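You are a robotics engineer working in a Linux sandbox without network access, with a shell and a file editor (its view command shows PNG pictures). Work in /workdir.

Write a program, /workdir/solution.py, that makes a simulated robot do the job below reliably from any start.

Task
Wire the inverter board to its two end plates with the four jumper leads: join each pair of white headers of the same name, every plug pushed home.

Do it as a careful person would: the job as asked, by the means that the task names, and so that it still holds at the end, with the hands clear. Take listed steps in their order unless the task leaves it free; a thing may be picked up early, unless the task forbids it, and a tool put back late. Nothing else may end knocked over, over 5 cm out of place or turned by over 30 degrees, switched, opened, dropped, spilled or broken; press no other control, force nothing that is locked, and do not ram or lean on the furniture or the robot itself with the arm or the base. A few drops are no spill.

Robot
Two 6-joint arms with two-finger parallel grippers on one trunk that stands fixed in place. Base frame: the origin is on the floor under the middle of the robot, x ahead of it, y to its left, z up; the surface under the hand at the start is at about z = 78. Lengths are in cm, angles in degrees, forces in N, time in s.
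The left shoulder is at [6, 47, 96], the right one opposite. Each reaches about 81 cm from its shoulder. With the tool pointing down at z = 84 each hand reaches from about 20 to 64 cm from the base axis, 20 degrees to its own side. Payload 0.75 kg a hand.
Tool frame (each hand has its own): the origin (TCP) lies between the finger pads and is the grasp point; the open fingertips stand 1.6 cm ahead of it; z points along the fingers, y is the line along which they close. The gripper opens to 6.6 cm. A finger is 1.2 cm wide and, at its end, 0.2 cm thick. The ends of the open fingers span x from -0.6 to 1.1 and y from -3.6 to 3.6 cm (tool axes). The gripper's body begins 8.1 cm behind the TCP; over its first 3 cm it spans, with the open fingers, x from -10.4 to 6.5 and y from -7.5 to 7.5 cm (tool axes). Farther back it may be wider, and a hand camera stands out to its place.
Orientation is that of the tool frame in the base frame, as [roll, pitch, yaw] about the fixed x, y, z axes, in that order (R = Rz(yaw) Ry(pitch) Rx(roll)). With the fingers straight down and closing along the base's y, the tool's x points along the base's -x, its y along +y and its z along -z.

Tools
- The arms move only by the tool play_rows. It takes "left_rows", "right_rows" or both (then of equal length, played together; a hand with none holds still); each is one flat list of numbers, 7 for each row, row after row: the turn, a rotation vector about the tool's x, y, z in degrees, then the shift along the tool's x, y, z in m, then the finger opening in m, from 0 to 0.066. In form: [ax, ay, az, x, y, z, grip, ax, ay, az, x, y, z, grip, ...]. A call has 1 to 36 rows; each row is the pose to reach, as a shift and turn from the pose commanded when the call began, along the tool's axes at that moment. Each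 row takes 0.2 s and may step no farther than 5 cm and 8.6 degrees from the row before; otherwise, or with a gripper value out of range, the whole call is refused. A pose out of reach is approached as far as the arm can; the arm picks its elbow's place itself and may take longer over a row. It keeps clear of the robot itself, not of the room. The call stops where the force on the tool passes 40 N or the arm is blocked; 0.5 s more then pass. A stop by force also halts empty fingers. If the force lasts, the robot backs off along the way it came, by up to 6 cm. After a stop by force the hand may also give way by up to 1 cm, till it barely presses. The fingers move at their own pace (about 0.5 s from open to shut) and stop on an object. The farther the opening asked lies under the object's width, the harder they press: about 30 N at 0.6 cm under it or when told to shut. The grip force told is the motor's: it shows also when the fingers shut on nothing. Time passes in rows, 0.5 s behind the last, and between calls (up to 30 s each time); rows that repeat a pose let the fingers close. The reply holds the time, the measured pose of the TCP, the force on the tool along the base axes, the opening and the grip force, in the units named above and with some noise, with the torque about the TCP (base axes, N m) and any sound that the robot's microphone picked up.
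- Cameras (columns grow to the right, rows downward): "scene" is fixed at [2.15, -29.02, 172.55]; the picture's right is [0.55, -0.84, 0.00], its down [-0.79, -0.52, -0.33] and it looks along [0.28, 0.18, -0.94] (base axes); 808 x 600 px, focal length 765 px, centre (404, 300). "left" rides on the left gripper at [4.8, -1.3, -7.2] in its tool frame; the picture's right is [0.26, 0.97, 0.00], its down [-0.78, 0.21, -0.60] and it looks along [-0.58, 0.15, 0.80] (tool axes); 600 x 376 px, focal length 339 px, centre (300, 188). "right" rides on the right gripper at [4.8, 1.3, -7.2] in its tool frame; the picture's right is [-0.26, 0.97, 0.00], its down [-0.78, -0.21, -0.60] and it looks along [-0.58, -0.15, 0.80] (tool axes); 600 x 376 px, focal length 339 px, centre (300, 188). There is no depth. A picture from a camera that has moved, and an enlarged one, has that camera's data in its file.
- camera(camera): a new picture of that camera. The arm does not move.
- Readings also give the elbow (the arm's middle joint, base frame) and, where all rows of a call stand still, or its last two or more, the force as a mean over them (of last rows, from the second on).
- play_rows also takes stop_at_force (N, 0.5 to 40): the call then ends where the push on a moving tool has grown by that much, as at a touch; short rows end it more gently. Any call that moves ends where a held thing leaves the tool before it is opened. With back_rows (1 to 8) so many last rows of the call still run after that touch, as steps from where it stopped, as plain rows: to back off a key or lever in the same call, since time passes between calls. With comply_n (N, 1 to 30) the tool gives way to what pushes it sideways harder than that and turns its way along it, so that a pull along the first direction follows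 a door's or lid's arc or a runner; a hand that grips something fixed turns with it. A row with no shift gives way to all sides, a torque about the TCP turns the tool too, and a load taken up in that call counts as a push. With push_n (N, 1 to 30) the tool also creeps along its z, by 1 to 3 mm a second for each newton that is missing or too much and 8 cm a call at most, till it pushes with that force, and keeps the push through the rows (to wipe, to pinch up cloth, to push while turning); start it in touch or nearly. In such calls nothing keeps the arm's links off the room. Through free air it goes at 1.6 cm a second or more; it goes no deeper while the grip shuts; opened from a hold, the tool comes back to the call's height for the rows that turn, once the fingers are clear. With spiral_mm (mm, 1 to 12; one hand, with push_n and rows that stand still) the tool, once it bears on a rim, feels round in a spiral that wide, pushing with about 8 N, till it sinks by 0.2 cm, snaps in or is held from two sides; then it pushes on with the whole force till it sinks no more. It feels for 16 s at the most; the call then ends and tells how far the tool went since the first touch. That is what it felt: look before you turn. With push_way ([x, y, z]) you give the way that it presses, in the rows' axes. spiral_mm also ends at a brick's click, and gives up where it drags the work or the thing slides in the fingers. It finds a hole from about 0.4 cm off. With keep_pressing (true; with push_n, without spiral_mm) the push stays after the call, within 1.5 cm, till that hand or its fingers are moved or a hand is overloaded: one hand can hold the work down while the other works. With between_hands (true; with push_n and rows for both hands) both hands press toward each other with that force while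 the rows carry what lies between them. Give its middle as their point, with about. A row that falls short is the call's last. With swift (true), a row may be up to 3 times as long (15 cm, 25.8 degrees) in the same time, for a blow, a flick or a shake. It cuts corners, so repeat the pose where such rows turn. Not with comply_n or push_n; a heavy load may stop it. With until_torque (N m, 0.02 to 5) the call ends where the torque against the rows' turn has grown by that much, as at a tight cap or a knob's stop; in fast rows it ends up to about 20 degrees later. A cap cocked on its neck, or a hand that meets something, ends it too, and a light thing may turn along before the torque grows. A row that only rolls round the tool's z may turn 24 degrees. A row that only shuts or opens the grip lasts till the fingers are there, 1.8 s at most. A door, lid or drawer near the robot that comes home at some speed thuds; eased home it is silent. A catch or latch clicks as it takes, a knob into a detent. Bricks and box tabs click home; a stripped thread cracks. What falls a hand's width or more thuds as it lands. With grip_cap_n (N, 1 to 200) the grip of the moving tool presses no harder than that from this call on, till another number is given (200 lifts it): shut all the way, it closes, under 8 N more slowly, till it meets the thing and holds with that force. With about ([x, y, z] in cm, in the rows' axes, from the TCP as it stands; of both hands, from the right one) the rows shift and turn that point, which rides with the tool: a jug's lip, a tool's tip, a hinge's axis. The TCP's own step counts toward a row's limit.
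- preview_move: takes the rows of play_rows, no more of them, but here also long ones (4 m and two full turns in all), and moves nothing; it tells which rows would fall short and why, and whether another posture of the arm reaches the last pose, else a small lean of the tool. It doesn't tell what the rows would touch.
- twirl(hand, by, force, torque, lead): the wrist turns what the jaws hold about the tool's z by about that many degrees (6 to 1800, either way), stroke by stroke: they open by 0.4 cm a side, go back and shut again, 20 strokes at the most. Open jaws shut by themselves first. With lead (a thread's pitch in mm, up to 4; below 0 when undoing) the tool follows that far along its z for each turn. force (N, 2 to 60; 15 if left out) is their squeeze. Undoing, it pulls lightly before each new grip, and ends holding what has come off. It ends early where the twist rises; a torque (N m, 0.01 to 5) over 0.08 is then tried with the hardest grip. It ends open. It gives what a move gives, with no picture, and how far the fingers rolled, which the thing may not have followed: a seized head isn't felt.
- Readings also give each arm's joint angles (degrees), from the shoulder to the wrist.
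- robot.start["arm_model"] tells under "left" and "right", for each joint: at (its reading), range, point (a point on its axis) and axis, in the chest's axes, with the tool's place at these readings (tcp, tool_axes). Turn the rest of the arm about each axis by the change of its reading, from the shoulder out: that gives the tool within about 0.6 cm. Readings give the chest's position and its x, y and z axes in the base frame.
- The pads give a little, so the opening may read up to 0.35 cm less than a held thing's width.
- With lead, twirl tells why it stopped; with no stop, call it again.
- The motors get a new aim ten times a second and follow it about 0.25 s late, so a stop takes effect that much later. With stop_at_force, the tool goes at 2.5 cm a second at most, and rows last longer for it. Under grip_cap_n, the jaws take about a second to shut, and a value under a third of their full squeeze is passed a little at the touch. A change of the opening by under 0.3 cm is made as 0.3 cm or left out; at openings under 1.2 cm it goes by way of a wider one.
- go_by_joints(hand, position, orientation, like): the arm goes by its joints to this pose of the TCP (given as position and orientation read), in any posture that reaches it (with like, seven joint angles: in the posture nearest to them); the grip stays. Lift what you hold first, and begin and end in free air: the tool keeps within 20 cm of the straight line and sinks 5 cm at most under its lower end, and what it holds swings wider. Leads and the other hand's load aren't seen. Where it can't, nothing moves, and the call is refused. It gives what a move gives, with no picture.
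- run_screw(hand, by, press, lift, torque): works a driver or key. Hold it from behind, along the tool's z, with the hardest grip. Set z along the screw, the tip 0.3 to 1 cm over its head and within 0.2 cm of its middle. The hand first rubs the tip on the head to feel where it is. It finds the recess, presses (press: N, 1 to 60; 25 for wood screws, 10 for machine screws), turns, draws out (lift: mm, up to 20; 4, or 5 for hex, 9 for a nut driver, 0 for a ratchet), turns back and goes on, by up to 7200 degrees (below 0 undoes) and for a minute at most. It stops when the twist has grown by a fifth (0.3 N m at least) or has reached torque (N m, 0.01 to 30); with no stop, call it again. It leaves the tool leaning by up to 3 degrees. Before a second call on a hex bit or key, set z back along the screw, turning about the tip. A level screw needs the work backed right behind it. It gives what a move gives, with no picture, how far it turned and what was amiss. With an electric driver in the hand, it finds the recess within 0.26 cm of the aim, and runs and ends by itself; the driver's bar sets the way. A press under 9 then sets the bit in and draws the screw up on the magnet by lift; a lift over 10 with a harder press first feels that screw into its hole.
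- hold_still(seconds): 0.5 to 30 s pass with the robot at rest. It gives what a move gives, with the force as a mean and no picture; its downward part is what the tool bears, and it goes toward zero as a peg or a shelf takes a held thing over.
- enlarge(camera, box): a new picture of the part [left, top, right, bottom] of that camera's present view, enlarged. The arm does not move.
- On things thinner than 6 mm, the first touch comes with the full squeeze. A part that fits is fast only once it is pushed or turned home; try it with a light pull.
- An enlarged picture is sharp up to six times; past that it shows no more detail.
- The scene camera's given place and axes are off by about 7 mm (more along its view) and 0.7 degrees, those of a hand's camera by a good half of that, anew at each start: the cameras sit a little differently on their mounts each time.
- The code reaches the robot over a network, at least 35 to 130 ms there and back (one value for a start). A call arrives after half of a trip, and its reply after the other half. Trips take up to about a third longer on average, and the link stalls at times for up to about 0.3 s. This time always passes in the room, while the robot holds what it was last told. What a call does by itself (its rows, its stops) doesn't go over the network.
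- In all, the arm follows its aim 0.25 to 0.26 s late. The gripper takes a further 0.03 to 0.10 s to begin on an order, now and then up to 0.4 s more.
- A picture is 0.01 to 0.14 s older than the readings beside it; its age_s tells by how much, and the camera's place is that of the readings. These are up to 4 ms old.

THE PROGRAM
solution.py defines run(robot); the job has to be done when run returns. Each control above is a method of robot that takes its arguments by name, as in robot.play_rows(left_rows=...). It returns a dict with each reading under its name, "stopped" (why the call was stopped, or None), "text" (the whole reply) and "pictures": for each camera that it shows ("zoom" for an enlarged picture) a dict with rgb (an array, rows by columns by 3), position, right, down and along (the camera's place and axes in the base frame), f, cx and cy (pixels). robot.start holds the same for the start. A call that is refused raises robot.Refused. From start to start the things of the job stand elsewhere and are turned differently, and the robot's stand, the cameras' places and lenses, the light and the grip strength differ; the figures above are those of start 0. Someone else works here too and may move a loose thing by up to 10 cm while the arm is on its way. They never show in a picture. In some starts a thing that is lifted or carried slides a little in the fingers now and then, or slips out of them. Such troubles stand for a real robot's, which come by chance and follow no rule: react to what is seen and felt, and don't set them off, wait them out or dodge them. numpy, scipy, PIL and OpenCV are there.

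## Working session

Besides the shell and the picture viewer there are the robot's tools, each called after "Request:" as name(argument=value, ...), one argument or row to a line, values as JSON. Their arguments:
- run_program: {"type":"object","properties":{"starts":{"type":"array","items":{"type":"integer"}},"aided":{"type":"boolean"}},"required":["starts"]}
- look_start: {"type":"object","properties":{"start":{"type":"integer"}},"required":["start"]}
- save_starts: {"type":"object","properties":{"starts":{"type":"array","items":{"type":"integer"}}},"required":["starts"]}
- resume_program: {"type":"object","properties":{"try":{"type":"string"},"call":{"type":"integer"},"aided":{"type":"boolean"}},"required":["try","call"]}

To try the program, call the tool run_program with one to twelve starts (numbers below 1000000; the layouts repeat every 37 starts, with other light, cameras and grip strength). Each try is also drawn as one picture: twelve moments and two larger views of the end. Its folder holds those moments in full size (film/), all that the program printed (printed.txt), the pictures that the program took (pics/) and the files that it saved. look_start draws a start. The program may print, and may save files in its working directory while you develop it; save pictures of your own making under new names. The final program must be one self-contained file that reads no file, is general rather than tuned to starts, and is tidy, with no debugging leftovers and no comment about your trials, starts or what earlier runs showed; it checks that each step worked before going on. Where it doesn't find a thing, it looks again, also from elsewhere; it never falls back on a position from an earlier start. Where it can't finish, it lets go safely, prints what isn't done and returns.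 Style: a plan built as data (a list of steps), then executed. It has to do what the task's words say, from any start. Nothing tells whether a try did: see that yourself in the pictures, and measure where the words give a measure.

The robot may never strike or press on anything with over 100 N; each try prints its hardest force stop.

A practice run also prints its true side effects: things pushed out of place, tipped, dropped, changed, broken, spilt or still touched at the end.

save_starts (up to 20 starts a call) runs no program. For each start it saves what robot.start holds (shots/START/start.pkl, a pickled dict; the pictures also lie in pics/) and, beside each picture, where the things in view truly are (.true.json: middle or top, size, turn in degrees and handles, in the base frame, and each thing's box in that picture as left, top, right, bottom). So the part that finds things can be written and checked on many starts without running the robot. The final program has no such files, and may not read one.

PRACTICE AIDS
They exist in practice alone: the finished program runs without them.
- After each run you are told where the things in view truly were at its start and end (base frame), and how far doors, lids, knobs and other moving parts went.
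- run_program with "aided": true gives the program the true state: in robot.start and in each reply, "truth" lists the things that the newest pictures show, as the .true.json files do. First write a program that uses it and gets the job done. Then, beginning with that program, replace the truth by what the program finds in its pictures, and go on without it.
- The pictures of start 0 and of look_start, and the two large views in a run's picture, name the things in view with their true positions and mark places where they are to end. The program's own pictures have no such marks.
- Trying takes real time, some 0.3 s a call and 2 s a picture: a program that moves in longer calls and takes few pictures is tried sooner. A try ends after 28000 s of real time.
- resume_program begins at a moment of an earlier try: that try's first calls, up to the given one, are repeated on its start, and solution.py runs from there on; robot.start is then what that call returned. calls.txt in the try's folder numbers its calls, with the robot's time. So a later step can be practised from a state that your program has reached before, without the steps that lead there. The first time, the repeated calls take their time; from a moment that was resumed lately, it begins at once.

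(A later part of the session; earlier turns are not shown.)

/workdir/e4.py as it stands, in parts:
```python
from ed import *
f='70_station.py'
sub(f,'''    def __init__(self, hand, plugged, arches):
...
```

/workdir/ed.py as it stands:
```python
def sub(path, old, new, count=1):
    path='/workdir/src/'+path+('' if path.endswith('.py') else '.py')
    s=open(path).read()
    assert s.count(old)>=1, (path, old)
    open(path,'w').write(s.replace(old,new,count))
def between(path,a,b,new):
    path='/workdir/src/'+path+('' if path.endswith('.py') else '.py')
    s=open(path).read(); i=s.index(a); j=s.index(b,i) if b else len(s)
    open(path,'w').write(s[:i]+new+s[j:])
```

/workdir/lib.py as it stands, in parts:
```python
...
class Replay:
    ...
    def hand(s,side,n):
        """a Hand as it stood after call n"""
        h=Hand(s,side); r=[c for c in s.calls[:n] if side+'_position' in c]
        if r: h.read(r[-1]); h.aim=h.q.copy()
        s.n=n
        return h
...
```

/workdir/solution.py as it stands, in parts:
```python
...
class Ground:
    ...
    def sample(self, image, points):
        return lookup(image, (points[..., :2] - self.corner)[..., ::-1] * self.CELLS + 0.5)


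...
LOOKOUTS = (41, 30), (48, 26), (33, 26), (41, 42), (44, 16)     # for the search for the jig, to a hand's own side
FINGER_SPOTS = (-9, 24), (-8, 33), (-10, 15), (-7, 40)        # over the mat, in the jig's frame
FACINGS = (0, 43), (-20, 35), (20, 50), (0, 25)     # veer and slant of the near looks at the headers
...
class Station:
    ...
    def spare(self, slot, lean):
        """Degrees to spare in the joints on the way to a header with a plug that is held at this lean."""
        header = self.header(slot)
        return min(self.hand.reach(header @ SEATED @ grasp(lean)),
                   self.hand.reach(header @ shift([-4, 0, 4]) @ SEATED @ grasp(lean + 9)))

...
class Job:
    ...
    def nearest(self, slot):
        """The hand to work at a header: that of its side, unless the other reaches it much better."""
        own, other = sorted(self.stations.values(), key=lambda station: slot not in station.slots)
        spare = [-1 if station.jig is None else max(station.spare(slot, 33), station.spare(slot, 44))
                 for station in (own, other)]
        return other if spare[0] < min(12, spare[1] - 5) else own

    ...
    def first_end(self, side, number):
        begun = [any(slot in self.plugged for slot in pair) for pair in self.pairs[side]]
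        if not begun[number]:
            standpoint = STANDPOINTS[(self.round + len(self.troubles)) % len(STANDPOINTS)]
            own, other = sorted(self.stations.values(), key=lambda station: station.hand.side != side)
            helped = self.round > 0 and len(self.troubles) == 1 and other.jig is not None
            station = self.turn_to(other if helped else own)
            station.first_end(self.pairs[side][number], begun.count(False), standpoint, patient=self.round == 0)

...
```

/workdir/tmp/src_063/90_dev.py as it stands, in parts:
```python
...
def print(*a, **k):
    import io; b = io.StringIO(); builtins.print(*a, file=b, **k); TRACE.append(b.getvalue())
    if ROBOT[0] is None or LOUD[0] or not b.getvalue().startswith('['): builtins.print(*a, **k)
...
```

```bash
cd /workdir && cat > tmp/e.py <<'EOF'
from ed import *
sub('70_station', "(-7, 40)        # over the mat", "(-7, 40)          # over the mat")
sub('80_plan', "        spare = [-1 if station.jig is None else max(station.spare(slot, 33), station.spare(slot, 44))\n",
 "        spare = [max(station.spare(slot, 33), station.spare(slot, 44)) if station.hand.side in self.pairs else -1\n")
sub('80_plan', "and other.jig is not None", "and other.hand.side in self.pairs")
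EOF
PYTHONPATH=. python3 tmp/e.py && python3 clean.py && cp solution.py tmp/solution_063.py && python3 -c "
import random; random.seed(); s=random.sample(range(200,999999),12); print(s,[x%37 for x in s])"; sed -n '/^class Job/,$p' solution.py | head -50
```

```text
unused [('survey', 1894)]
unknown set()
1955 lines; long: []
[762027, 870864, 711332, 796350, 634235, 804265, 123414, 390773, 204550, 833826, 225036, 832491] [12, 32, 7, 36, 18, 33, 19, 16, 14, 31, 2, 28]
class Job:
    """The steps of the plan. Each does only what is still missing, with one hand while the other keeps clear."""

    def __init__(self, robot):
        self.robot, self.pairs, self.plugged = robot, {}, {}
        self.stations = {side: Station(Hand(robot, side), self.pairs, self.plugged) for side in SIDES}
        self.busy = list(self.stations.values())    # the hands that have not drawn back
        self.round = 0
        self.troubles = []                          # of the present step

    def turn_to(self, station):
        for other in self.busy:
            if other is not station:
                other.withdraw()
        self.busy = [station] if station else []
        return station

    def nearest(self, slot):
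        """The hand to work at a header: that of its side, unless the other reaches it much better."""
        own, other = sorted(self.stations.values(), key=lambda station: slot not in station.slots)
        spare = [max(station.spare(slot, 33), station.spare(slot, 44)) if station.hand.side in self.pairs else -1
                 for station in (own, other)]
        return other if spare[0] < min(12, spare[1] - 5) else own

    def survey(self, side):
        if side not in self.pairs:
            station = self.turn_to(self.stations[side])
            station.find_jig()
            station.find_fingers()
            station.read_labels()

    def first_end(self, side, number):
        begun = [any(slot in self.plugged for slot in pair) for pair in self.pairs[side]]
        if not begun[number]:
            standpoint = STANDPOINTS[(self.round + len(self.troubles)) % len(STANDPOINTS)]
            own, other = sorted(self.stations.values(), key=lambda station: station.hand.side != side)
            helped = self.round > 0 and len(self.troubles) == 1 and other.hand.side in self.pairs
            station = self.turn_to(other if helped else own)
            station.first_end(self.pairs[side][number], begun.count(False), standpoint, patient=self.round == 0)

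    def second_end(self, side, number):
        self.first_end(side, number)
        first, slot = sorted(self.pairs[side][number], key=lambda slot: slot not in self.plugged)
        if slot not in self.plugged:
            if self.troubles and (isinstance(self.troubles[-1], Astray) or len(self.troubles) == 2):
                self.turn_to(self.nearest(first)).stand_again(first, slot)
            self.turn_to(self.nearest(slot)).second_end(slot, first)

    def inspect(self, side):
        for slot in self.turn_to(self.stations[side]).inspect():
```

Request:
run_program(
  starts=[762027,870864,711332,796350,634235,804265,123414,390773,204550,833826,225036,832491],
)

```text
start 762027: the program ran to its end; ended at 466 s after 424 calls; force stops 0; side effects: none; picture: runs/063_start762027/film.png
truly, at the start (base frame, cm): jumper lead middle [39.0, 17.9, 78.2]; white jumper plug middle [38.1, 28.3, 78.4], turned -175.0 degrees; white jumper plug middle [39.9, 7.4, 78.4], turned 5.0 degrees; jumper lead middle [43.5, -17.8, 78.3]; white jumper plug middle [37.7, -9.0, 78.7], turned -146.0 degrees; white jumper plug middle [49.3, -26.5, 78.4], turned 34.0 degrees; jumper lead middle [42.6, 18.8, 78.2]; white jumper plug middle [41.8, 29.3, 78.4], turned -176.0 degrees; white jumper plug middle [43.4, 8.4, 78.4], turned 4.0 degrees; jumper lead middle [37.3, -9.5, 78.2]; white jumper plug middle [38.6, 0.9, 78.4], turned 173.0 degrees; white jumper plug middle [36.0, -19.9, 78.4], turned -7.0 degrees; route card middle [63.8, -8.0, 78.1], turned -87.0 degrees; wiring chart middle [63.1, 11.5, 84.2], turned -90.0 degrees; terminal knob middle [68.5, 2.4, 79.1], turned -90.0 degrees
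truly, at the end (base frame, cm): jumper lead middle [49.6, 14.9, 85.5]; white jumper plug middle [48.8, 20.0, 80.7], turned -89.0 degrees; white jumper plug middle [48.8, 10.0, 80.7], turned -90.0 degrees; jumper lead middle [49.5, -10.9, 85.6]; white jumper plug middle [48.8, -6.0, 80.7], turned -91.0 degrees; white jumper plug middle [48.8, -16.0, 80.7], turned -90.0 degrees; jumper lead middle [49.5, 11.0, 85.6]; white jumper plug middle [48.8, 16.0, 80.7], turned -90.0 degrees; white jumper plug middle [48.8, 6.0, 80.7], turned -90.0 degrees; jumper lead middle [49.3, -7.0, 85.6]; white jumper plug middle [48.8, -2.0, 80.7], turned -90.0 degrees; white jumper plug middle [48.8, -12.0, 80.7], turned -91.0 degrees; ink pad middle [69.0, 28.8, 78.8], turned -90.0 degrees; wiring chart middle [63.1, 11.5, 84.2], turned -90.0 degrees; terminal knob middle [67.7, 18.5, 79.1], turned -90.0 degrees; red rocker switch of the inverter in work middle [71.8, -23.3, 79.8], turned to -11.0 degrees (shut -11.0, open 11.0)
truly, parts that move: red rocker switch of the inverter in work turns from -11 (shut) to 11 (open) degrees: -11 at the start, -11 to -11 on the way, -11 at the end

start 870864: the program ran to its end; ended at 577 s after 500 calls; force stops 0; side effects: none; picture: runs/063_start870864/film.png
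truly, at the start (base frame, cm): jumper lead middle [37.6, 16.5, 78.2]; white jumper plug middle [39.8, 26.7, 78.4], turned 169.0 degrees; white jumper plug middle [34.5, 6.5, 78.4], turned -23.0 degrees; jumper lead middle [39.2, 4.3, 78.2]; white jumper plug middle [39.3, 14.8, 78.4], turned 180.0 degrees; white jumper plug middle [39.1, -6.2, 78.4], turned -1.0 degrees; jumper lead middle [42.0, 22.0, 78.2]; white jumper plug middle [40.3, 32.3, 78.4], turned -171.0 degrees; white jumper plug middle [43.7, 11.6, 78.4], turned 9.0 degrees; jumper lead middle [35.8, 1.1, 78.4]; white jumper plug middle [35.5, 11.6, 78.5], turned -175.0 degrees; white jumper plug middle [35.4, -9.4, 78.4], turned -5.0 degrees; route card middle [63.8, -3.0, 78.1], turned -87.0 degrees; wiring chart middle [63.1, 16.5, 84.2], turned -90.0 degrees; red rocker switch of the inverter in work middle [71.8, -18.3, 79.8], turned to -11.0 degrees (shut -11.0, open 11.0); terminal knob middle [68.5, 7.4, 79.1], turned -90.0 degrees
truly, at the end (base frame, cm): jumper lead middle [49.3, 16.0, 85.6]; white jumper plug middle [48.8, 21.0, 80.7], turned -90.0 degrees; white jumper plug middle [48.8, 11.0, 80.7], turned -90.0 degrees; jumper lead middle [49.5, -5.9, 85.5]; white jumper plug middle [48.8, -1.0, 80.7], turned -90.0 degrees; white jumper plug middle [48.8, -11.0, 80.7], turned -90.0 degrees; jumper lead middle [49.6, 20.0, 85.5]; white jumper plug middle [48.8, 25.0, 80.7], turned -90.0 degrees; white jumper plug middle [48.8, 15.0, 80.7], turned -90.0 degrees; jumper lead middle [49.4, -2.0, 85.6]; white jumper plug middle [48.8, 3.0, 80.7], turned -90.0 degrees; white jumper plug middle [48.8, -7.0, 80.7], turned -91.0 degrees; ink pad middle [69.0, 33.8, 78.8], turned -90.0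 degrees; red rocker switch of the inverter in work middle [71.8, -18.3, 79.8], turned to -11.0 degrees (shut -11.0, open 11.0)
truly, parts that move: red rocker switch of the inverter in work turns from -11 (shut) to 11 (open) degrees: -11 at the start, -11 to -11 on the way, -11 at the end

start 711332: the program ran to its end; ended at 514 s after 463 calls; force stops 0; side effects: none; picture: runs/063_start711332/film.png
truly, at the start (base frame, cm): jumper lead middle [27.4, 21.4, 78.2]; white jumper plug middle [29.2, 31.8, 78.4], turned 170.0 degrees; white jumper plug middle [25.6, 11.1, 78.4], turned -10.0 degrees; jumper lead middle [30.0, -12.4, 78.2]; white jumper plug middle [28.6, -2.0, 78.4], turned -173.0 degrees; white jumper plug middle [31.3, -22.8, 78.4], turned 7.0 degrees; jumper lead middle [32.6, 21.2, 78.2]; white jumper plug middle [32.4, 31.7, 78.4], turned -179.0 degrees; white jumper plug middle [32.8, 10.7, 78.4], turned 1.0 degrees; jumper lead middle [34.3, -10.9, 78.2]; white jumper plug middle [31.9, -0.7, 78.4], turned -167.0 degrees; white jumper plug middle [36.7, -21.2, 78.4], turned 13.0 degrees; wiring chart middle [53.1, 16.5, 84.2], turned -90.0 degrees; terminal knob middle [57.8, 23.5, 79.1], turned -90.0 degrees; fan plate of the leaning inverter of the left stac middle [61.4, 21.1, 79.8], turned -90.0 degrees; ink pad middle [59.0, 33.8, 78.8], turned -90.0 degrees
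truly, at the end (base frame, cm): jumper lead middle [39.7, 19.9, 85.5]; white jumper plug middle [38.8, 25.0, 80.7], turned -90.0 degrees; white jumper plug middle [38.8, 15.0, 80.7], turned -90.0 degrees; jumper lead middle [39.6, -6.0, 85.5]; white jumper plug middle [38.8, -1.0, 80.7], turned -90.0 degrees; white jumper plug middle [38.8, -11.0, 80.7], turned -90.0 degrees; jumper lead middle [39.5, 15.9, 85.6]; white jumper plug middle [38.8, 21.0, 80.7], turned -90.0 degrees; white jumper plug middle [38.8, 11.0, 80.7], turned -91.0 degrees; jumper lead middle [39.5, -2.0, 85.6]; white jumper plug middle [38.8, 3.0, 80.7], turned -90.0 degrees; white jumper plug middle [38.8, -7.0, 80.7], turned -90.0 degrees; ink pad middle [59.0, 33.8, 78.8], turned -90.0 degrees; wiring chart middle [53.1, 16.5, 84.2], turned -90.0 degrees; terminal knob middle [57.8, 23.5, 79.1], turned -90.0 degrees; red rocker switch of the inverter in work middle [61.8, -18.3, 79.8], turned to -11.0 degrees (shut -11.0, open 11.0)
truly, parts that move: red rocker switch of the inverter in work turns from -11 (shut) to 11 (open) degrees: -11 at the start, -11 to -11 on the way, -11 at the end

start 796350: the program ran to its end; ended at 488 s after 445 calls; force stops 0; side effects: none; picture: runs/063_start796350/film.png
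truly, at the start (base frame, cm): jumper lead middle [33.0, 7.3, 78.2]; white jumper plug middle [32.1, 17.7, 78.4], turned -175.0 degrees; white jumper plug middle [33.8, -3.2, 78.4], turned 5.0 degrees; jumper lead middle [34.8, -22.3, 78.2]; white jumper plug middle [35.3, -11.9, 78.4], turned 177.0 degrees; white jumper plug middle [34.3, -32.8, 78.4], turned -3.0 degrees; jumper lead middle [36.6, 3.3, 78.2]; white jumper plug middle [39.3, 13.5, 78.4], turned 165.0 degrees; white jumper plug middle [34.0, -6.8, 78.4], turned -15.0 degrees; jumper lead middle [36.4, -16.9, 78.2]; white jumper plug middle [37.5, -6.5, 78.4], turned 174.0 degrees; white jumper plug middle [35.4, -27.3, 78.4], turned -6.0 degrees; wiring chart middle [58.1, 1.5, 84.2], turned -90.0 degrees; route card middle [58.8, -18.0, 78.1], turned -87.0 degrees
truly, at the end (base frame, cm): jumper lead middle [44.6, 4.9, 85.5]; white jumper plug middle [43.8, 10.0, 80.7], turned -90.0 degrees; white jumper plug middle [43.8, 0.0, 80.7], turned -90.0 degrees; jumper lead middle [44.4, -21.0, 85.6]; white jumper plug middle [43.8, -16.0, 80.7], turned -90.0 degrees; white jumper plug middle [43.8, -26.0, 80.7], turned -89.0 degrees; jumper lead middle [44.5, 1.0, 85.5]; white jumper plug middle [43.8, 6.0, 80.7], turned -90.0 degrees; white jumper plug middle [43.8, -4.0, 80.7], turned -89.0 degrees; jumper lead middle [44.3, -17.0, 85.6]; white jumper plug middle [43.8, -12.0, 80.7], turned -90.0 degrees; white jumper plug middle [43.8, -22.0, 80.7], turned -90.0 degrees; ink pad middle [64.0, 18.8, 78.8], turned -90.0 degrees; red rocker switch of the inverter in work middle [66.8, -33.3, 79.8], turned to -11.0 degrees (shut -11.0, open 11.0); outlet plate of the inverter in work middle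 [68.8, -36.5, 79.1], turned 90.0 degrees; route card middle [58.8, -18.0, 78.1], turned -87.0 degrees
truly, parts that move: red rocker switch of the inverter in work turns from -11 (shut) to 11 (open) degrees: -11 at the start, -11 to -11 on the way, -11 at the end

start 634235: the program ran to its end; ended at 579 s after 487 calls; force stops 0; side effects: none; picture: runs/063_start634235/film.png
truly, at the start (base frame, cm): jumper lead middle [36.8, 22.4, 78.2]; white jumper plug middle [38.1, 32.8, 78.4], turned 173.0 degrees; white jumper plug middle [35.4, 12.0, 78.4], turned -7.0 degrees; jumper lead middle [39.7, -8.4, 78.2]; white jumper plug middle [39.0, 2.1, 78.4], turned -176.0 degrees; white jumper plug middle [40.3, -18.8, 78.4], turned 4.0 degrees; jumper lead middle [40.7, 21.9, 78.2]; white jumper plug middle [42.1, 32.3, 78.4], turned 173.0 degrees; white jumper plug middle [39.4, 11.5, 78.4], turned -7.0 degrees; jumper lead middle [44.3, -8.3, 78.2]; white jumper plug middle [43.1, 2.1, 78.4], turned -174.0 degrees; white jumper plug middle [45.4, -18.8, 78.4], turned 6.0 degrees; wiring chart middle [63.1, 16.5, 84.2], turned -90.0 degrees
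truly, at the end (base frame, cm): jumper lead middle [49.5, 19.9, 85.5]; white jumper plug middle [48.8, 25.0, 80.7], turned -89.0 degrees; white jumper plug middle [48.8, 15.0, 80.7], turned -89.0 degrees; jumper lead middle [49.6, -6.0, 85.6]; white jumper plug middle [48.8, -1.0, 80.7], turned -90.0 degrees; white jumper plug middle [48.8, -11.0, 80.7], turned -90.0 degrees; jumper lead middle [49.4, 15.9, 85.6]; white jumper plug middle [48.8, 21.0, 80.7], turned -89.0 degrees; white jumper plug middle [48.8, 11.0, 80.7], turned -90.0 degrees; jumper lead middle [49.4, -2.1, 85.6]; white jumper plug middle [48.8, 3.0, 80.7], turned -90.0 degrees; white jumper plug middle [48.8, -7.0, 80.7], turned -90.0 degrees; ink pad middle [69.0, 33.8, 78.8], turned -90.0 degrees; wiring chart middle [63.1, 16.5, 84.2], turned -90.0 degrees; red rocker switch of the inverter in work middle [71.8, -18.3, 79.8], turned to -11.0 degrees (shut -11.0, open 11.0); terminal knob middle [67.8, 23.4, 79.1], turned -90.0 degrees
truly, parts that move: red rocker switch of the inverter in work turns from -11 (shut) to 11 (open) degrees: -11 at the start, -11 to -11 on the way, -11 at the end; fan rotor of the flat inverter of the left stack turns from 0 (shut) to 360 (open) degrees: 0 at the start, 0 to 0 on the way, 0 at the end

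start 804265: the program ran to its end; ended at 748 s after 635 calls; force stops 0; side effects: none; picture: runs/063_start804265/film.png
truly, at the start (base frame, cm): jumper lead middle [31.3, 17.9, 78.2]; white jumper plug middle [31.1, 28.4, 78.4], turned -179.0 degrees; white jumper plug middle [31.5, 7.4, 78.4], turned 1.0 degrees; jumper lead middle [36.3, -11.6, 78.4]; white jumper plug middle [30.5, -2.9, 78.4], turned -147.0 degrees; white jumper plug middle [42.2, -20.2, 78.4], turned 34.0 degrees; jumper lead middle [38.3, 21.0, 78.2]; white jumper plug middle [40.7, 31.2, 78.4], turned 167.0 degrees; white jumper plug middle [35.9, 10.8, 78.4], turned -13.0 degrees; jumper lead middle [35.2, -6.5, 78.2]; white jumper plug middle [35.2, 3.9, 78.4], turned -180.0 degrees; white jumper plug middle [35.5, -17.0, 78.4], turned 2.0 degrees; route card middle [58.8, -3.0, 78.1], turned -87.0 degrees; wiring chart middle [58.1, 16.5, 84.2], turned -90.0 degrees; terminal knob middle [63.5, 7.4, 79.1], turned -90.0 degrees; fan plate of the flat inverter of the left stack middle [67.2, 9.8, 79.8], turned -90.0 degrees
truly, at the end (base frame, cm): jumper lead middle [44.6, 19.9, 85.6]; white jumper plug middle [43.8, 25.0, 80.8], turned -90.0 degrees; white jumper plug middle [43.8, 15.0, 80.7], turned -90.0 degrees; jumper lead middle [44.5, -6.0, 85.6]; white jumper plug middle [43.8, -1.0, 80.7], turned -91.0 degrees; white jumper plug middle [43.8, -11.0, 80.7], turned -90.0 degrees; jumper lead middle [44.4, 16.0, 85.6]; white jumper plug middle [43.8, 21.0, 80.7], turned -90.0 degrees; white jumper plug middle [43.8, 11.0, 80.7], turned -90.0 degrees; jumper lead middle [44.4, -2.0, 85.6]; white jumper plug middle [43.8, 3.0, 80.7], turned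 -90.0 degrees; white jumper plug middle [43.8, -7.0, 80.7], turned -91.0 degrees; ink pad middle [64.0, 33.8, 78.8], turned -90.0 degrees; wiring chart middle [58.1, 16.5, 84.2], turned -90.0 degrees; terminal knob middle [62.8, 23.4, 79.1], turned -90.0 degrees; red rocker switch of the inverter in work middle [66.8, -18.3, 79.8], turned to -11.0 degrees (shut -11.0, open 11.0)
truly, parts that move: red rocker switch of the inverter in work turns from -11 (shut) to 11 (open) degrees: -11 at the start, -11 to -11 on the way, -11 at the end
second_end ('left', 1): the plug has not stayed in the header
second_end ('left', 1): the lead's free plug was not found before the jig

start 123414: the program ran to its end; ended at 547 s after 456 calls; force stops 0; side effects: none; picture: runs/063_start123414/film.png
truly, at the start (base frame, cm): jumper lead middle [44.2, 24.5, 78.3]; white jumper plug middle [49.6, 33.5, 78.4], turned 147.0 degrees; white jumper plug middle [39.0, 15.4, 78.6], turned -30.0 degrees; jumper lead middle [36.3, -6.9, 78.2]; white jumper plug middle [37.3, 3.5, 78.4], turned 175.0 degrees; white jumper plug middle [35.4, -17.3, 78.4], turned -5.0 degrees; jumper lead middle [38.8, 17.8, 78.2]; white jumper plug middle [40.1, 28.2, 78.4], turned 173.0 degrees; white jumper plug middle [37.6, 7.4, 78.4], turned -7.0 degrees; jumper lead middle [45.0, -9.1, 78.2]; white jumper plug middle [43.7, 1.3, 78.4], turned -172.0 degrees; white jumper plug middle [46.4, -19.4, 78.4], turned 8.0 degrees; wiring chart middle [63.1, 16.5, 84.2], turned -90.0 degrees; terminal knob middle [67.8, 23.4, 79.1], turned -90.0 degrees; terminal knob middle [67.8, 18.6, 79.1], turned -90.0 degrees; ink pad middle [69.0, 33.8, 78.8], turned -90.0 degrees
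truly, at the end (base frame, cm): jumper lead middle [49.7, 20.0, 85.5]; white jumper plug middle [48.8, 25.0, 80.7], turned -89.0 degrees; white jumper plug middle [48.8, 15.0, 80.8], turned -90.0 degrees; jumper lead middle [49.5, -5.9, 85.5]; white jumper plug middle [48.8, -1.0, 80.7], turned -90.0 degrees; white jumper plug middle [48.8, -11.0, 80.7], turned -90.0 degrees; jumper lead middle [49.5, 16.0, 85.6]; white jumper plug middle [48.8, 21.0, 80.7], turned -90.0 degrees; white jumper plug middle [48.8, 11.0, 80.7], turned -90.0 degrees; jumper lead middle [49.4, -2.0, 85.6]; white jumper plug middle [48.8, 3.0, 80.7], turned -90.0 degrees; white jumper plug middle [48.8, -7.0, 80.7], turned -90.0 degrees; ink pad middle [69.0, 33.8, 78.8], turned -90.0 degrees; red rocker switch of the inverter in work middle [71.8, -18.3, 79.8], turned to -11.0 degrees (shut -11.0, open 11.0); wiring chart middle [63.1, 16.5, 84.2], turned -90.0 degrees; outlet plate of the inverter in work middle [73.8, -21.5, 79.1], turned 90.0 degrees
truly, parts that move: red rocker switch of the inverter in work turns from -11 (shut) to 11 (open) degrees: -11 at the start, -11 to -11 on the way, -11 at the end

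start 390773: the program ran to its end; ended at 502 s after 450 calls; force stops 0; side effects: none; picture: runs/063_start390773/film.png
truly, at the start (base frame, cm): jumper lead middle [35.9, 17.9, 78.2]; white jumper plug middle [36.2, 28.4, 78.4], turned 178.0 degrees; white jumper plug middle [35.6, 7.4, 78.4], turned -2.0 degrees; jumper lead middle [43.2, -12.7, 78.2]; white jumper plug middle [38.9, -3.1, 78.4], turned -155.0 degrees; white jumper plug middle [47.0, -22.4, 78.4], turned 18.0 degrees; jumper lead middle [41.5, 18.1, 78.2]; white jumper plug middle [42.4, 28.5, 78.4], turned 175.0 degrees; white jumper plug middle [40.6, 7.6, 78.4], turned -5.0 degrees; jumper lead middle [42.1, -7.3, 78.4]; white jumper plug middle [43.8, 3.1, 78.4], turned 172.0 degrees; white jumper plug middle [40.3, -17.6, 78.4], turned -10.0 degrees; wiring chart middle [63.1, 11.5, 84.2], turned -90.0 degrees; route card middle [63.8, -8.0, 78.1], turned -87.0 degrees; terminal knob middle [67.8, 18.4, 79.1], turned -90.0 degrees; ink pad middle [69.0, 28.8, 78.8], turned -90.0 degrees
truly, at the end (base frame, cm): jumper lead middle [49.5, 10.9, 85.6]; white jumper plug middle [48.8, 16.0, 80.7], turned -90.0 degrees; white jumper plug middle [48.8, 6.0, 80.7], turned -90.0 degrees; jumper lead middle [49.3, -7.0, 85.6]; white jumper plug middle [48.8, -2.0, 80.7], turned -90.0 degrees; white jumper plug middle [48.8, -12.0, 80.7], turned -90.0 degrees; jumper lead middle [49.7, 14.9, 85.5]; white jumper plug middle [48.8, 20.0, 80.8], turned -90.0 degrees; white jumper plug middle [48.8, 10.0, 80.7], turned -90.0 degrees; jumper lead middle [49.5, -11.0, 85.6]; white jumper plug middle [48.8, -6.0, 80.7], turned -89.0 degrees; white jumper plug middle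 [48.8, -16.0, 80.7], turned -90.0 degrees; ink pad middle [69.0, 28.8, 78.8], turned -90.0 degrees; wiring chart middle [63.1, 11.5, 84.2], turned -90.0 degrees; terminal knob middle [67.8, 18.4, 79.1], turned -90.0 degrees
truly, parts that move: red rocker switch of the inverter in work turns from -11 (shut) to 11 (open) degrees: -11 at the start, -11 to -11 on the way, -11 at the end

start 204550: the program ran to its end; ended at 464 s after 393 calls; force stops 0; side effects: none; picture: runs/063_start204550/film.png
truly, at the start (base frame, cm): jumper lead middle [38.1, 15.4, 78.2]; white jumper plug middle [39.5, 25.8, 78.4], turned 172.0 degrees; white jumper plug middle [36.7, 5.0, 78.4], turned -8.0 degrees; jumper lead middle [41.4, -14.5, 78.2]; white jumper plug middle [41.2, -4.0, 78.4], turned -179.0 degrees; white jumper plug middle [41.6, -25.0, 78.4], turned 1.0 degrees; jumper lead middle [41.4, 19.3, 78.2]; white jumper plug middle [41.5, 29.8, 78.4], turned 180.0 degrees; white jumper plug middle [41.3, 8.9, 78.4], turned 0.0 degrees; jumper lead middle [43.0, -8.8, 78.2]; white jumper plug middle [41.7, 1.7, 78.4], turned -173.0 degrees; white jumper plug middle [44.2, -19.2, 78.4], turned 7.0 degrees; wiring chart middle [63.1, 11.5, 84.2], turned -90.0 degrees; route card middle [63.8, -8.0, 78.1], turned -87.0 degrees
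truly, at the end (base frame, cm): jumper lead middle [49.4, 10.9, 85.5]; white jumper plug middle [48.8, 16.0, 80.7], turned -90.0 degrees; white jumper plug middle [48.8, 6.0, 80.7], turned -90.0 degrees; jumper lead middle [49.7, -10.9, 85.5]; white jumper plug middle [48.8, -6.0, 80.7], turned -90.0 degrees; white jumper plug middle [48.8, -16.0, 80.7], turned -90.0 degrees; jumper lead middle [49.7, 14.9, 85.5]; white jumper plug middle [48.8, 20.0, 80.7], turned -90.0 degrees; white jumper plug middle [48.8, 10.0, 80.7], turned -90.0 degrees; jumper lead middle [49.5, -7.0, 85.6]; white jumper plug middle [48.8, -2.0, 80.7], turned -90.0 degrees; white jumper plug middle [48.8, -12.0, 80.7], turned -90.0 degrees; ink pad middle [69.0, 28.8, 78.8], turned -90.0 degrees; wiring chart middle [63.1, 11.5, 84.2], turned -90.0 degrees; red rocker switch of the inverter in work middle [71.8, -23.3, 79.8], turned to -11.0 degrees (shut -11.0, open 11.0); outlet plate of the inverter in work middle [73.8, -26.5, 79.1], turned 90.0 degrees
truly, parts that move: red rocker switch of the inverter in work turns from -11 (shut) to 11 (open) degrees: -11 at the start, -11 to -11 on the way, -11 at the end

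start 833826: the program ran to its end; ended at 511 s after 432 calls; force stops 0; side effects: none; picture: runs/063_start833826/film.png
truly, at the start (base frame, cm): jumper lead middle [34.6, 19.6, 78.2]; white jumper plug middle [34.7, 30.1, 78.4], turned 178.0 degrees; white jumper plug middle [34.7, 9.1, 78.4], turned 1.0 degrees; jumper lead middle [32.4, -12.2, 78.2]; white jumper plug middle [31.0, -1.8, 78.4], turned -173.0 degrees; white jumper plug middle [33.7, -22.6, 78.4], turned 7.0 degrees; jumper lead middle [34.1, 13.3, 78.4]; white jumper plug middle [36.6, 23.5, 78.4], turned 166.0 degrees; white jumper plug middle [31.8, 3.1, 78.4], turned -12.0 degrees; jumper lead middle [37.5, -12.1, 78.2]; white jumper plug middle [35.2, -1.9, 78.4], turned -167.0 degrees; white jumper plug middle [39.8, -22.3, 78.4], turned 13.0 degrees; route card middle [58.8, -8.0, 78.1], turned -87.0 degrees; wiring chart middle [58.1, 11.5, 84.2], turned -90.0 degrees; terminal knob middle [63.5, 2.4, 79.1], turned -90.0 degrees; terminal knob middle [62.8, 18.4, 79.1], turned -90.0 degrees
truly, at the end (base frame, cm): jumper lead middle [44.3, 10.9, 85.6]; white jumper plug middle [43.8, 16.0, 80.7], turned -90.0 degrees; white jumper plug middle [43.8, 6.0, 80.7], turned -90.0 degrees; jumper lead middle [44.5, -10.9, 85.5]; white jumper plug middle [43.8, -6.0, 80.7], turned -90.0 degrees; white jumper plug middle [43.8, -16.0, 80.7], turned -90.0 degrees; jumper lead middle [44.5, 14.9, 85.5]; white jumper plug middle [43.8, 20.0, 80.7], turned -90.0 degrees; white jumper plug middle [43.8, 10.0, 80.7], turned -90.0 degrees; jumper lead middle [44.3, -7.0, 85.6]; white jumper plug middle [43.8, -2.0, 80.7], turned -89.0 degrees; white jumper plug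 middle [43.8, -12.0, 80.7], turned -90.0 degrees; ink pad middle [64.0, 28.8, 78.8], turned -90.0 degrees; wiring chart middle [58.1, 11.5, 84.2], turned -90.0 degrees; terminal knob middle [62.8, 18.4, 79.1], turned -90.0 degrees; outlet plate of the inverter in work middle [68.8, -26.5, 79.1], turned 90.0 degrees
truly, parts that move: red rocker switch of the inverter in work turns from -11 (shut) to 11 (open) degrees: -11 at the start, -11 to -11 on the way, -11 at the end

start 225036: the program ran to its end; ended at 501 s after 470 calls; force stops 0; side effects: none; picture: runs/063_start225036/film.png
truly, at the start (base frame, cm): jumper lead middle [31.4, 13.4, 78.2]; white jumper plug middle [30.7, 23.8, 78.4], turned -176.0 degrees; white jumper plug middle [32.1, 2.9, 78.4], turned 4.0 degrees; jumper lead middle [35.5, -17.0, 78.2]; white jumper plug middle [32.4, -7.0, 78.4], turned -163.0 degrees; white jumper plug middle [38.7, -27.0, 78.4], turned 18.0 degrees; jumper lead middle [37.2, 17.1, 78.2]; white jumper plug middle [37.9, 27.5, 78.4], turned 176.0 degrees; white jumper plug middle [36.4, 6.6, 78.4], turned -4.0 degrees; jumper lead middle [36.4, -8.6, 78.2]; white jumper plug middle [35.8, 1.9, 78.4], turned -177.0 degrees; white jumper plug middle [37.0, -19.1, 78.4], turned 4.0 degrees; wiring chart middle [58.1, 11.5, 84.2], turned -90.0 degrees; route card middle [58.8, -8.0, 78.1], turned -87.0 degrees; terminal knob middle [62.7, 18.5, 79.1], turned -90.0 degrees; terminal knob middle [63.5, 2.4, 79.1], turned -90.0 degrees
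truly, at the end (base frame, cm): jumper lead middle [44.7, 15.0, 85.5]; white jumper plug middle [43.8, 20.0, 80.7], turned -90.0 degrees; white jumper plug middle [43.8, 10.0, 80.7], turned -90.0 degrees; jumper lead middle [44.6, -10.9, 85.5]; white jumper plug middle [43.8, -6.0, 80.7], turned -89.0 degrees; white jumper plug middle [43.8, -16.0, 80.7], turned -90.0 degrees; jumper lead middle [44.6, 11.0, 85.6]; white jumper plug middle [43.8, 16.0, 80.7], turned -90.0 degrees; white jumper plug middle [43.8, 6.0, 80.7], turned -90.0 degrees; jumper lead middle [44.3, -6.9, 85.6]; white jumper plug middle [43.8, -2.0, 80.7], turned -90.0 degrees; white jumper plug middle [43.8, -12.0, 80.7], turned -90.0 degrees; ink pad middle [64.0, 28.8, 78.8], turned -90.0 degrees; wiring chart middle [58.1, 11.5, 84.2], turned -90.0 degrees; outlet plate of the inverter in work middle [68.8, -26.5, 79.1], turned 90.0 degrees
truly, parts that move: red rocker switch of the inverter in work turns from -11 (shut) to 11 (open) degrees: -11 at the start, -11 to -11 on the way, -11 at the end

start 832491: the program ran to its end; ended at 523 s after 464 calls; force stops 0; side effects: none; picture: runs/063_start832491/film.png
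truly, at the start (base frame, cm): jumper lead middle [32.8, 7.1, 78.2]; white jumper plug middle [33.0, 17.6, 78.4], turned 179.0 degrees; white jumper plug middle [32.5, -3.3, 78.4], turned -1.0 degrees; jumper lead middle [33.1, -20.3, 78.2]; white jumper plug middle [31.9, -9.9, 78.4], turned -174.0 degrees; white jumper plug middle [34.3, -30.7, 78.4], turned 6.0 degrees; jumper lead middle [36.5, 5.8, 78.2]; white jumper plug middle [35.7, 16.2, 78.4], turned -176.0 degrees; white jumper plug middle [37.3, -4.7, 78.4], turned 4.0 degrees; jumper lead middle [38.6, -24.2, 78.2]; white jumper plug middle [35.8, -14.1, 78.4], turned -164.0 degrees; white jumper plug middle [41.5, -34.3, 78.4], turned 16.0 degrees; wiring chart middle [58.1, 1.5, 84.2], turned -90.0 degrees; terminal knob middle [62.7, 8.4, 79.1], turned -90.0 degrees; fan plate of the leaning inverter of the left stac middle [66.4, 6.0, 79.8], turned -90.0 degrees; terminal knob middle [63.5, -7.6, 79.1], turned -90.0 degrees
truly, at the end (base frame, cm): jumper lead middle [44.4, 5.0, 85.5]; white jumper plug middle [43.8, 10.0, 80.7], turned -90.0 degrees; white jumper plug middle [43.8, 0.0, 80.7], turned -90.0 degrees; jumper lead middle [44.5, -20.9, 85.6]; white jumper plug middle [43.8, -16.0, 80.7], turned -90.0 degrees; white jumper plug middle [43.8, -26.0, 80.7], turned -91.0 degrees; jumper lead middle [44.3, 1.0, 85.6]; white jumper plug middle [43.8, 6.0, 80.7], turned -90.0 degrees; white jumper plug middle [43.8, -4.0, 80.7], turned -90.0 degrees; jumper lead middle [44.3, -17.0, 85.6]; white jumper plug middle [43.8, -12.0, 80.7], turned -90.0 degrees; white jumper plug middle [43.8, -22.0, 80.7], turned -91.0 degrees; ink pad middle [64.0, 18.8, 78.8], turned -90.0 degrees;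 red rocker switch of the inverter in work middle [66.8, -33.3, 79.8], turned to -11.0 degrees (shut -11.0, open 11.0); wiring chart middle [58.1, 1.5, 84.2], turned -90.0 degrees; outlet plate of the inverter in work middle [68.8, -36.5, 79.1], turned 90.0 degrees
truly, parts that move: red rocker switch of the inverter in work turns from -11 (shut) to 11 (open) degrees: -11 at the start, -11 to -11 on the way, -11 at the end
```

View /workdir/runs/063_start804265/film.png

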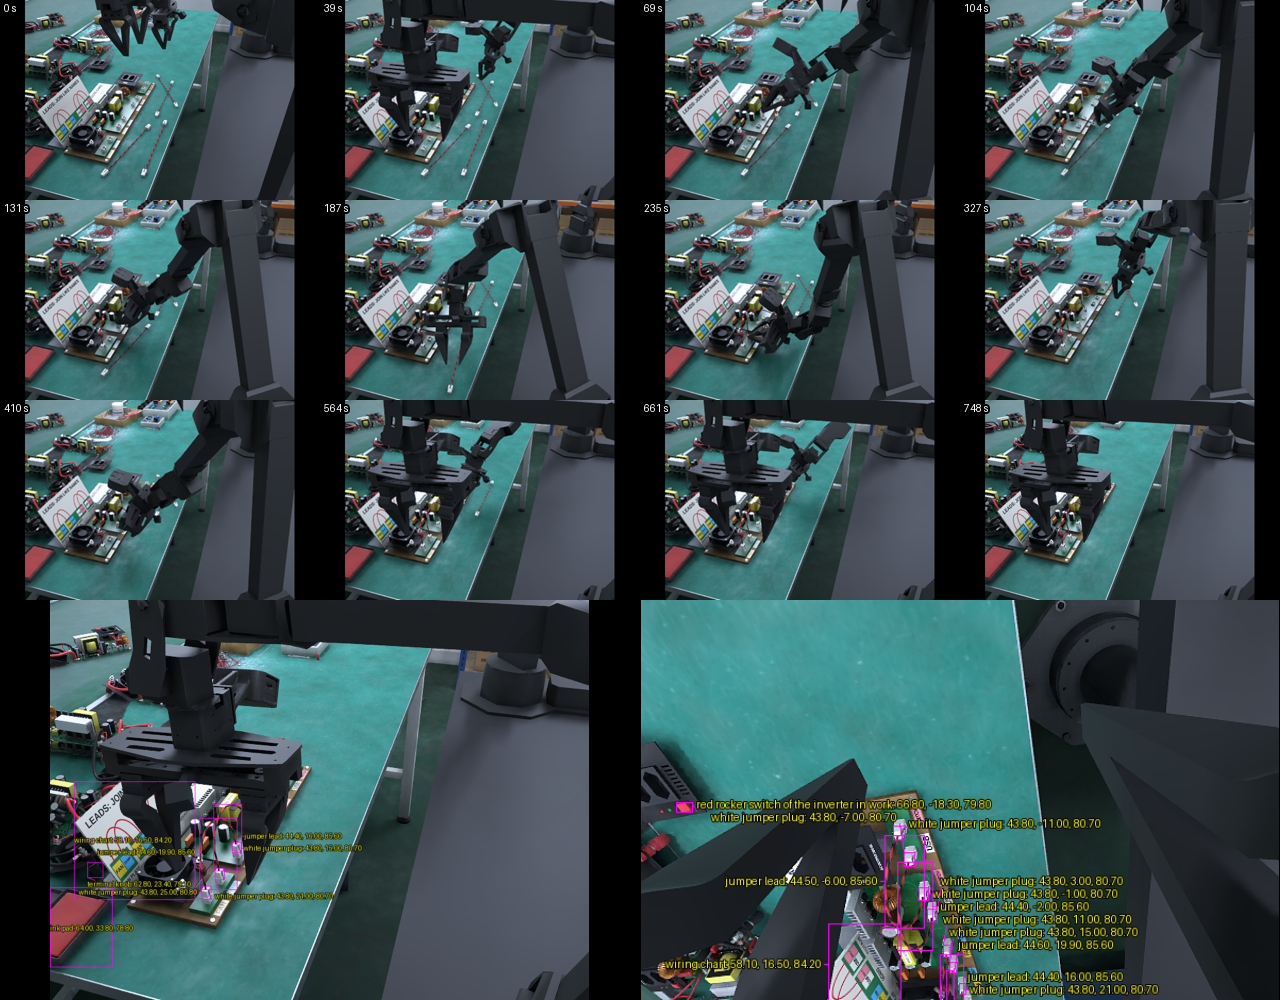

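```bash
cd /workdir && cmp solution.py runs/063_start804265/solution.py && echo same; for d in runs/063_*; do echo $d $(wc -l < $d/printed.txt) $(ls $d/pics/*.png | tail -14 | xargs -n1 basename | tr '\n' ' '); done | cut -c1-330; ls runs/063_start804265/film
```

```text
same
runs/063_start123414 0 485_right.png 486_zoom.png 487_zoom.png 488_zoom.png 489_zoom.png 490_zoom.png 491_zoom.png 495_left.png 496_zoom.png 497_zoom.png 498_zoom.png 499_zoom.png 500_zoom.png 501_zoom.png
runs/063_start204550 0 418_right.png 419_zoom.png 420_zoom.png 421_zoom.png 422_zoom.png 423_zoom.png 424_zoom.png 427_left.png 428_zoom.png 429_zoom.png 430_zoom.png 431_zoom.png 432_zoom.png 433_zoom.png
runs/063_start225036 0 497_right.png 498_zoom.png 499_zoom.png 500_zoom.png 501_zoom.png 502_zoom.png 503_zoom.png 507_left.png 508_zoom.png 509_zoom.png 510_zoom.png 511_zoom.png 512_zoom.png 513_zoom.png
runs/063_start390773 0 476_right.png 477_zoom.png 478_zoom.png 479_zoom.png 480_zoom.png 481_zoom.png 482_zoom.png 486_left.png 487_zoom.png 488_zoom.png 489_zoom.png 490_zoom.png 491_zoom.png 492_zoom.png
runs/063_start634235 0 516_right.png 517_zoom.png 518_zoom.png 519_zoom.png 520_zoom.png 521_zoom.png 522_zoom.png 525_left.png 526_zoom.png 527_zoom.png 528_zoom.png 529_zoom.png 530_zoom.png 531_zoom.png
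runs/063_start711332 0 490_right.png 491_zoom.png 492_zoom.png 493_zoom.png 494_zoom.png 495_zoom.png 496_zoom.png 500_left.png 501_zoom.png 502_zoom.png 503_zoom.png 504_zoom.png 505_zoom.png 506_zoom.png
runs/063_start762027 0 449_right.png 450_zoom.png 451_zoom.png 452_zoom.png 453_zoom.png 454_zoom.png 455_zoom.png 459_left.png 460_zoom.png 461_zoom.png 462_zoom.png 463_zoom.png 464_zoom.png 465_zoom.png
runs/063_start796350 0 470_right.png 471_zoom.png 472_zoom.png 473_zoom.png 474_zoom.png 475_zoom.png 476_zoom.png 479_left.png 480_zoom.png 481_zoom.png 482_zoom.png 483_zoom.png 484_zoom.png 485_zoom.png
runs/063_start804265 2 669_right.png 670_zoom.png 671_zoom.png 672_zoom.png 673_zoom.png 674_zoom.png 675_zoom.png 679_left.png 680_zoom.png 681_zoom.png 682_zoom.png 683_zoom.png 684_zoom.png 685_zoom.png
runs/063_start832491 0 492_right.png 493_zoom.png 494_zoom.png 495_zoom.png 496_zoom.png 497_zoom.png 498_zoom.png 502_left.png 503_zoom.png 504_zoom.png 505_zoom.png 506_zoom.png 507_zoom.png 508_zoom.png
runs/063_start833826 0 459_right.png 460_zoom.png 461_zoom.png 462_zoom.png 463_zoom.png 464_zoom.png 465_zoom.png 468_left.png 469_zoom.png 470_zoom.png 471_zoom.png 472_zoom.png 473_zoom.png 474_zoom.png
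runs/063_start870864 0 528_right.png 529_zoom.png 530_zoom.png 531_zoom.png 532_zoom.png 533_zoom.png 534_zoom.png 537_left.png 538_zoom.png 539_zoom.png 540_zoom.png 541_zoom.png 542_zoom.png 543_zoom.png
00_0s.png
01_39s.png
02_69s.png
03_104s.png
04_131s.png
05_187s.png
06_235s.png
07_327s.png
08_410s.png
09_564s.png
10_661s.png
11_748s.png
```

```bash
cd /workdir && cat > tmp/a.py <<'EOF'
import glob, cv2, numpy as np
tiles=[]
for d in sorted(glob.glob('runs/063_*')):
    for side in 'left','right':
        f=sorted(glob.glob(f'{d}/pics/*_{side}.png'))[-1]
        im=cv2.imread(f)[::-1,::-1][70:330,80:520].copy()
        cv2.putText(im,d[14:]+' '+side,(3,252),0,0.45,(0,255,255),1); tiles.append(im)
cv2.imwrite('tmp/m.png',np.vstack([np.hstack(tiles[i:i+4]) for i in range(0,24,4)]))
EOF
python3 tmp/a.py; awk '$2>240 && $2<345' runs/063_start804265/calls.txt | awk '{printf "%s:%s:%s ", $1,$2,substr($4,1,3)}'; echo; ls runs/063_start804265/pics/*.png | xargs -n1 basename | awk -F_ '$1>250 && $1<350' | tr '\n' ' '
```

```text
191:240.3:pla 192:240.4:enl 193:241.5:pla 194:245.1:pla 195:245.2:cam 196:246.3:enl 197:249.9:pla 198:250.0:enl 199:251.9:pla 200:252.0:enl 201:253.4:pla 202:254.9:pla 203:255.0:enl 204:256.4:pla 205:256.5:enl 206:258.0:pla 207:258.2:enl 208:259.9:pla 209:262.9:pla 210:263.1:enl 211:263.2:cam 212:264.8:pla 213:265.0:cam 214:265.1:enl 215:267.4:pla 216:267.6:enl 217:269.6:pla 218:269.8:enl 219:271.5:pla 220:272.9:pla 221:273.1:enl 222:275.4:pla 223:275.5:enl 224:277.8:pla 225:277.9:enl 226:279.1:pla 227:280.1:pla 228:281.6:pla 229:283.1:pla 230:283.2:enl 231:284.1:pla 232:284.2:enl 233:285.1:pla 234:285.2:enl 235:287.3:pla 236:287.4:enl 237:289.7:pla 238:289.9:enl 239:290.9:pla 240:292.0:pla 241:293.4:pla 242:294.9:pla 243:295.0:enl 244:297.1:pla 245:297.2:enl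 246:298.9:pla 247:300.3:pla 248:300.4:enl 249:302.7:pla 250:302.9:enl 251:304.6:pla 252:304.7:enl 253:306.4:pla 254:306.5:enl 255:307.6:pla 256:308.6:pla 257:310.1:pla 258:311.5:pla 259:311.7:enl 260:312.8:pla 261:312.9:enl 262:314.1:pla 263:314.2:enl 264:315.3:pla 265:318.2:pla 266:318.3:cam 267:319.5:enl 268:320.2:enl 269:321.0:enl 270:322.9:enl 271:323.6:enl 272:324.4:enl 273:326.8:pla 274:326.9:cam 275:327.6:enl 276:328.3:enl 277:329.0:enl 278:330.1:enl 279:333.6:pla 280:333.8:cam 281:334.4:enl 282:335.1:enl 283:335.8:enl 284:337.1:enl 285:337.9:enl 286:338.5:enl 287:341.2:pla 288:341.3:cam 289:342.3:enl 290:343.0:enl 291:343.9:enl 292:344.7:enl 
253_zoom.png 255_zoom.png 258_zoom.png 263_zoom.png 265_zoom.png 267_zoom.png 269_zoom.png 271_zoom.png 277_zoom.png 279_zoom.png 282_zoom.png 284_zoom.png 286_zoom.png 288_zoom.png 294_zoom.png 296_zoom.png 298_zoom.png 301_left.png 302_zoom.png 303_zoom.png 304_zoom.png 305_zoom.png 306_zoom.png 307_zoom.png 310_left.png 311_zoom.png 312_zoom.png 313_zoom.png 314_zoom.png 316_left.png 317_zoom.png 318_zoom.png 319_zoom.png 320_zoom.png 321_zoom.png 322_zoom.png 324_left.png 325_zoom.png 326_zoom.png 327_zoom.png 328_zoom.png 330_zoom.png 332_left.png 333_zoom.png 334_zoom.png 335_zoom.png 336_zoom.png 337_zoom.png 338_zoom.png 340_left.png 341_zoom.png 342_zoom.png 343_zoom.png 344_zoom.png 345_zoom.png 346_zoom.png 349_zoom.png 
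```

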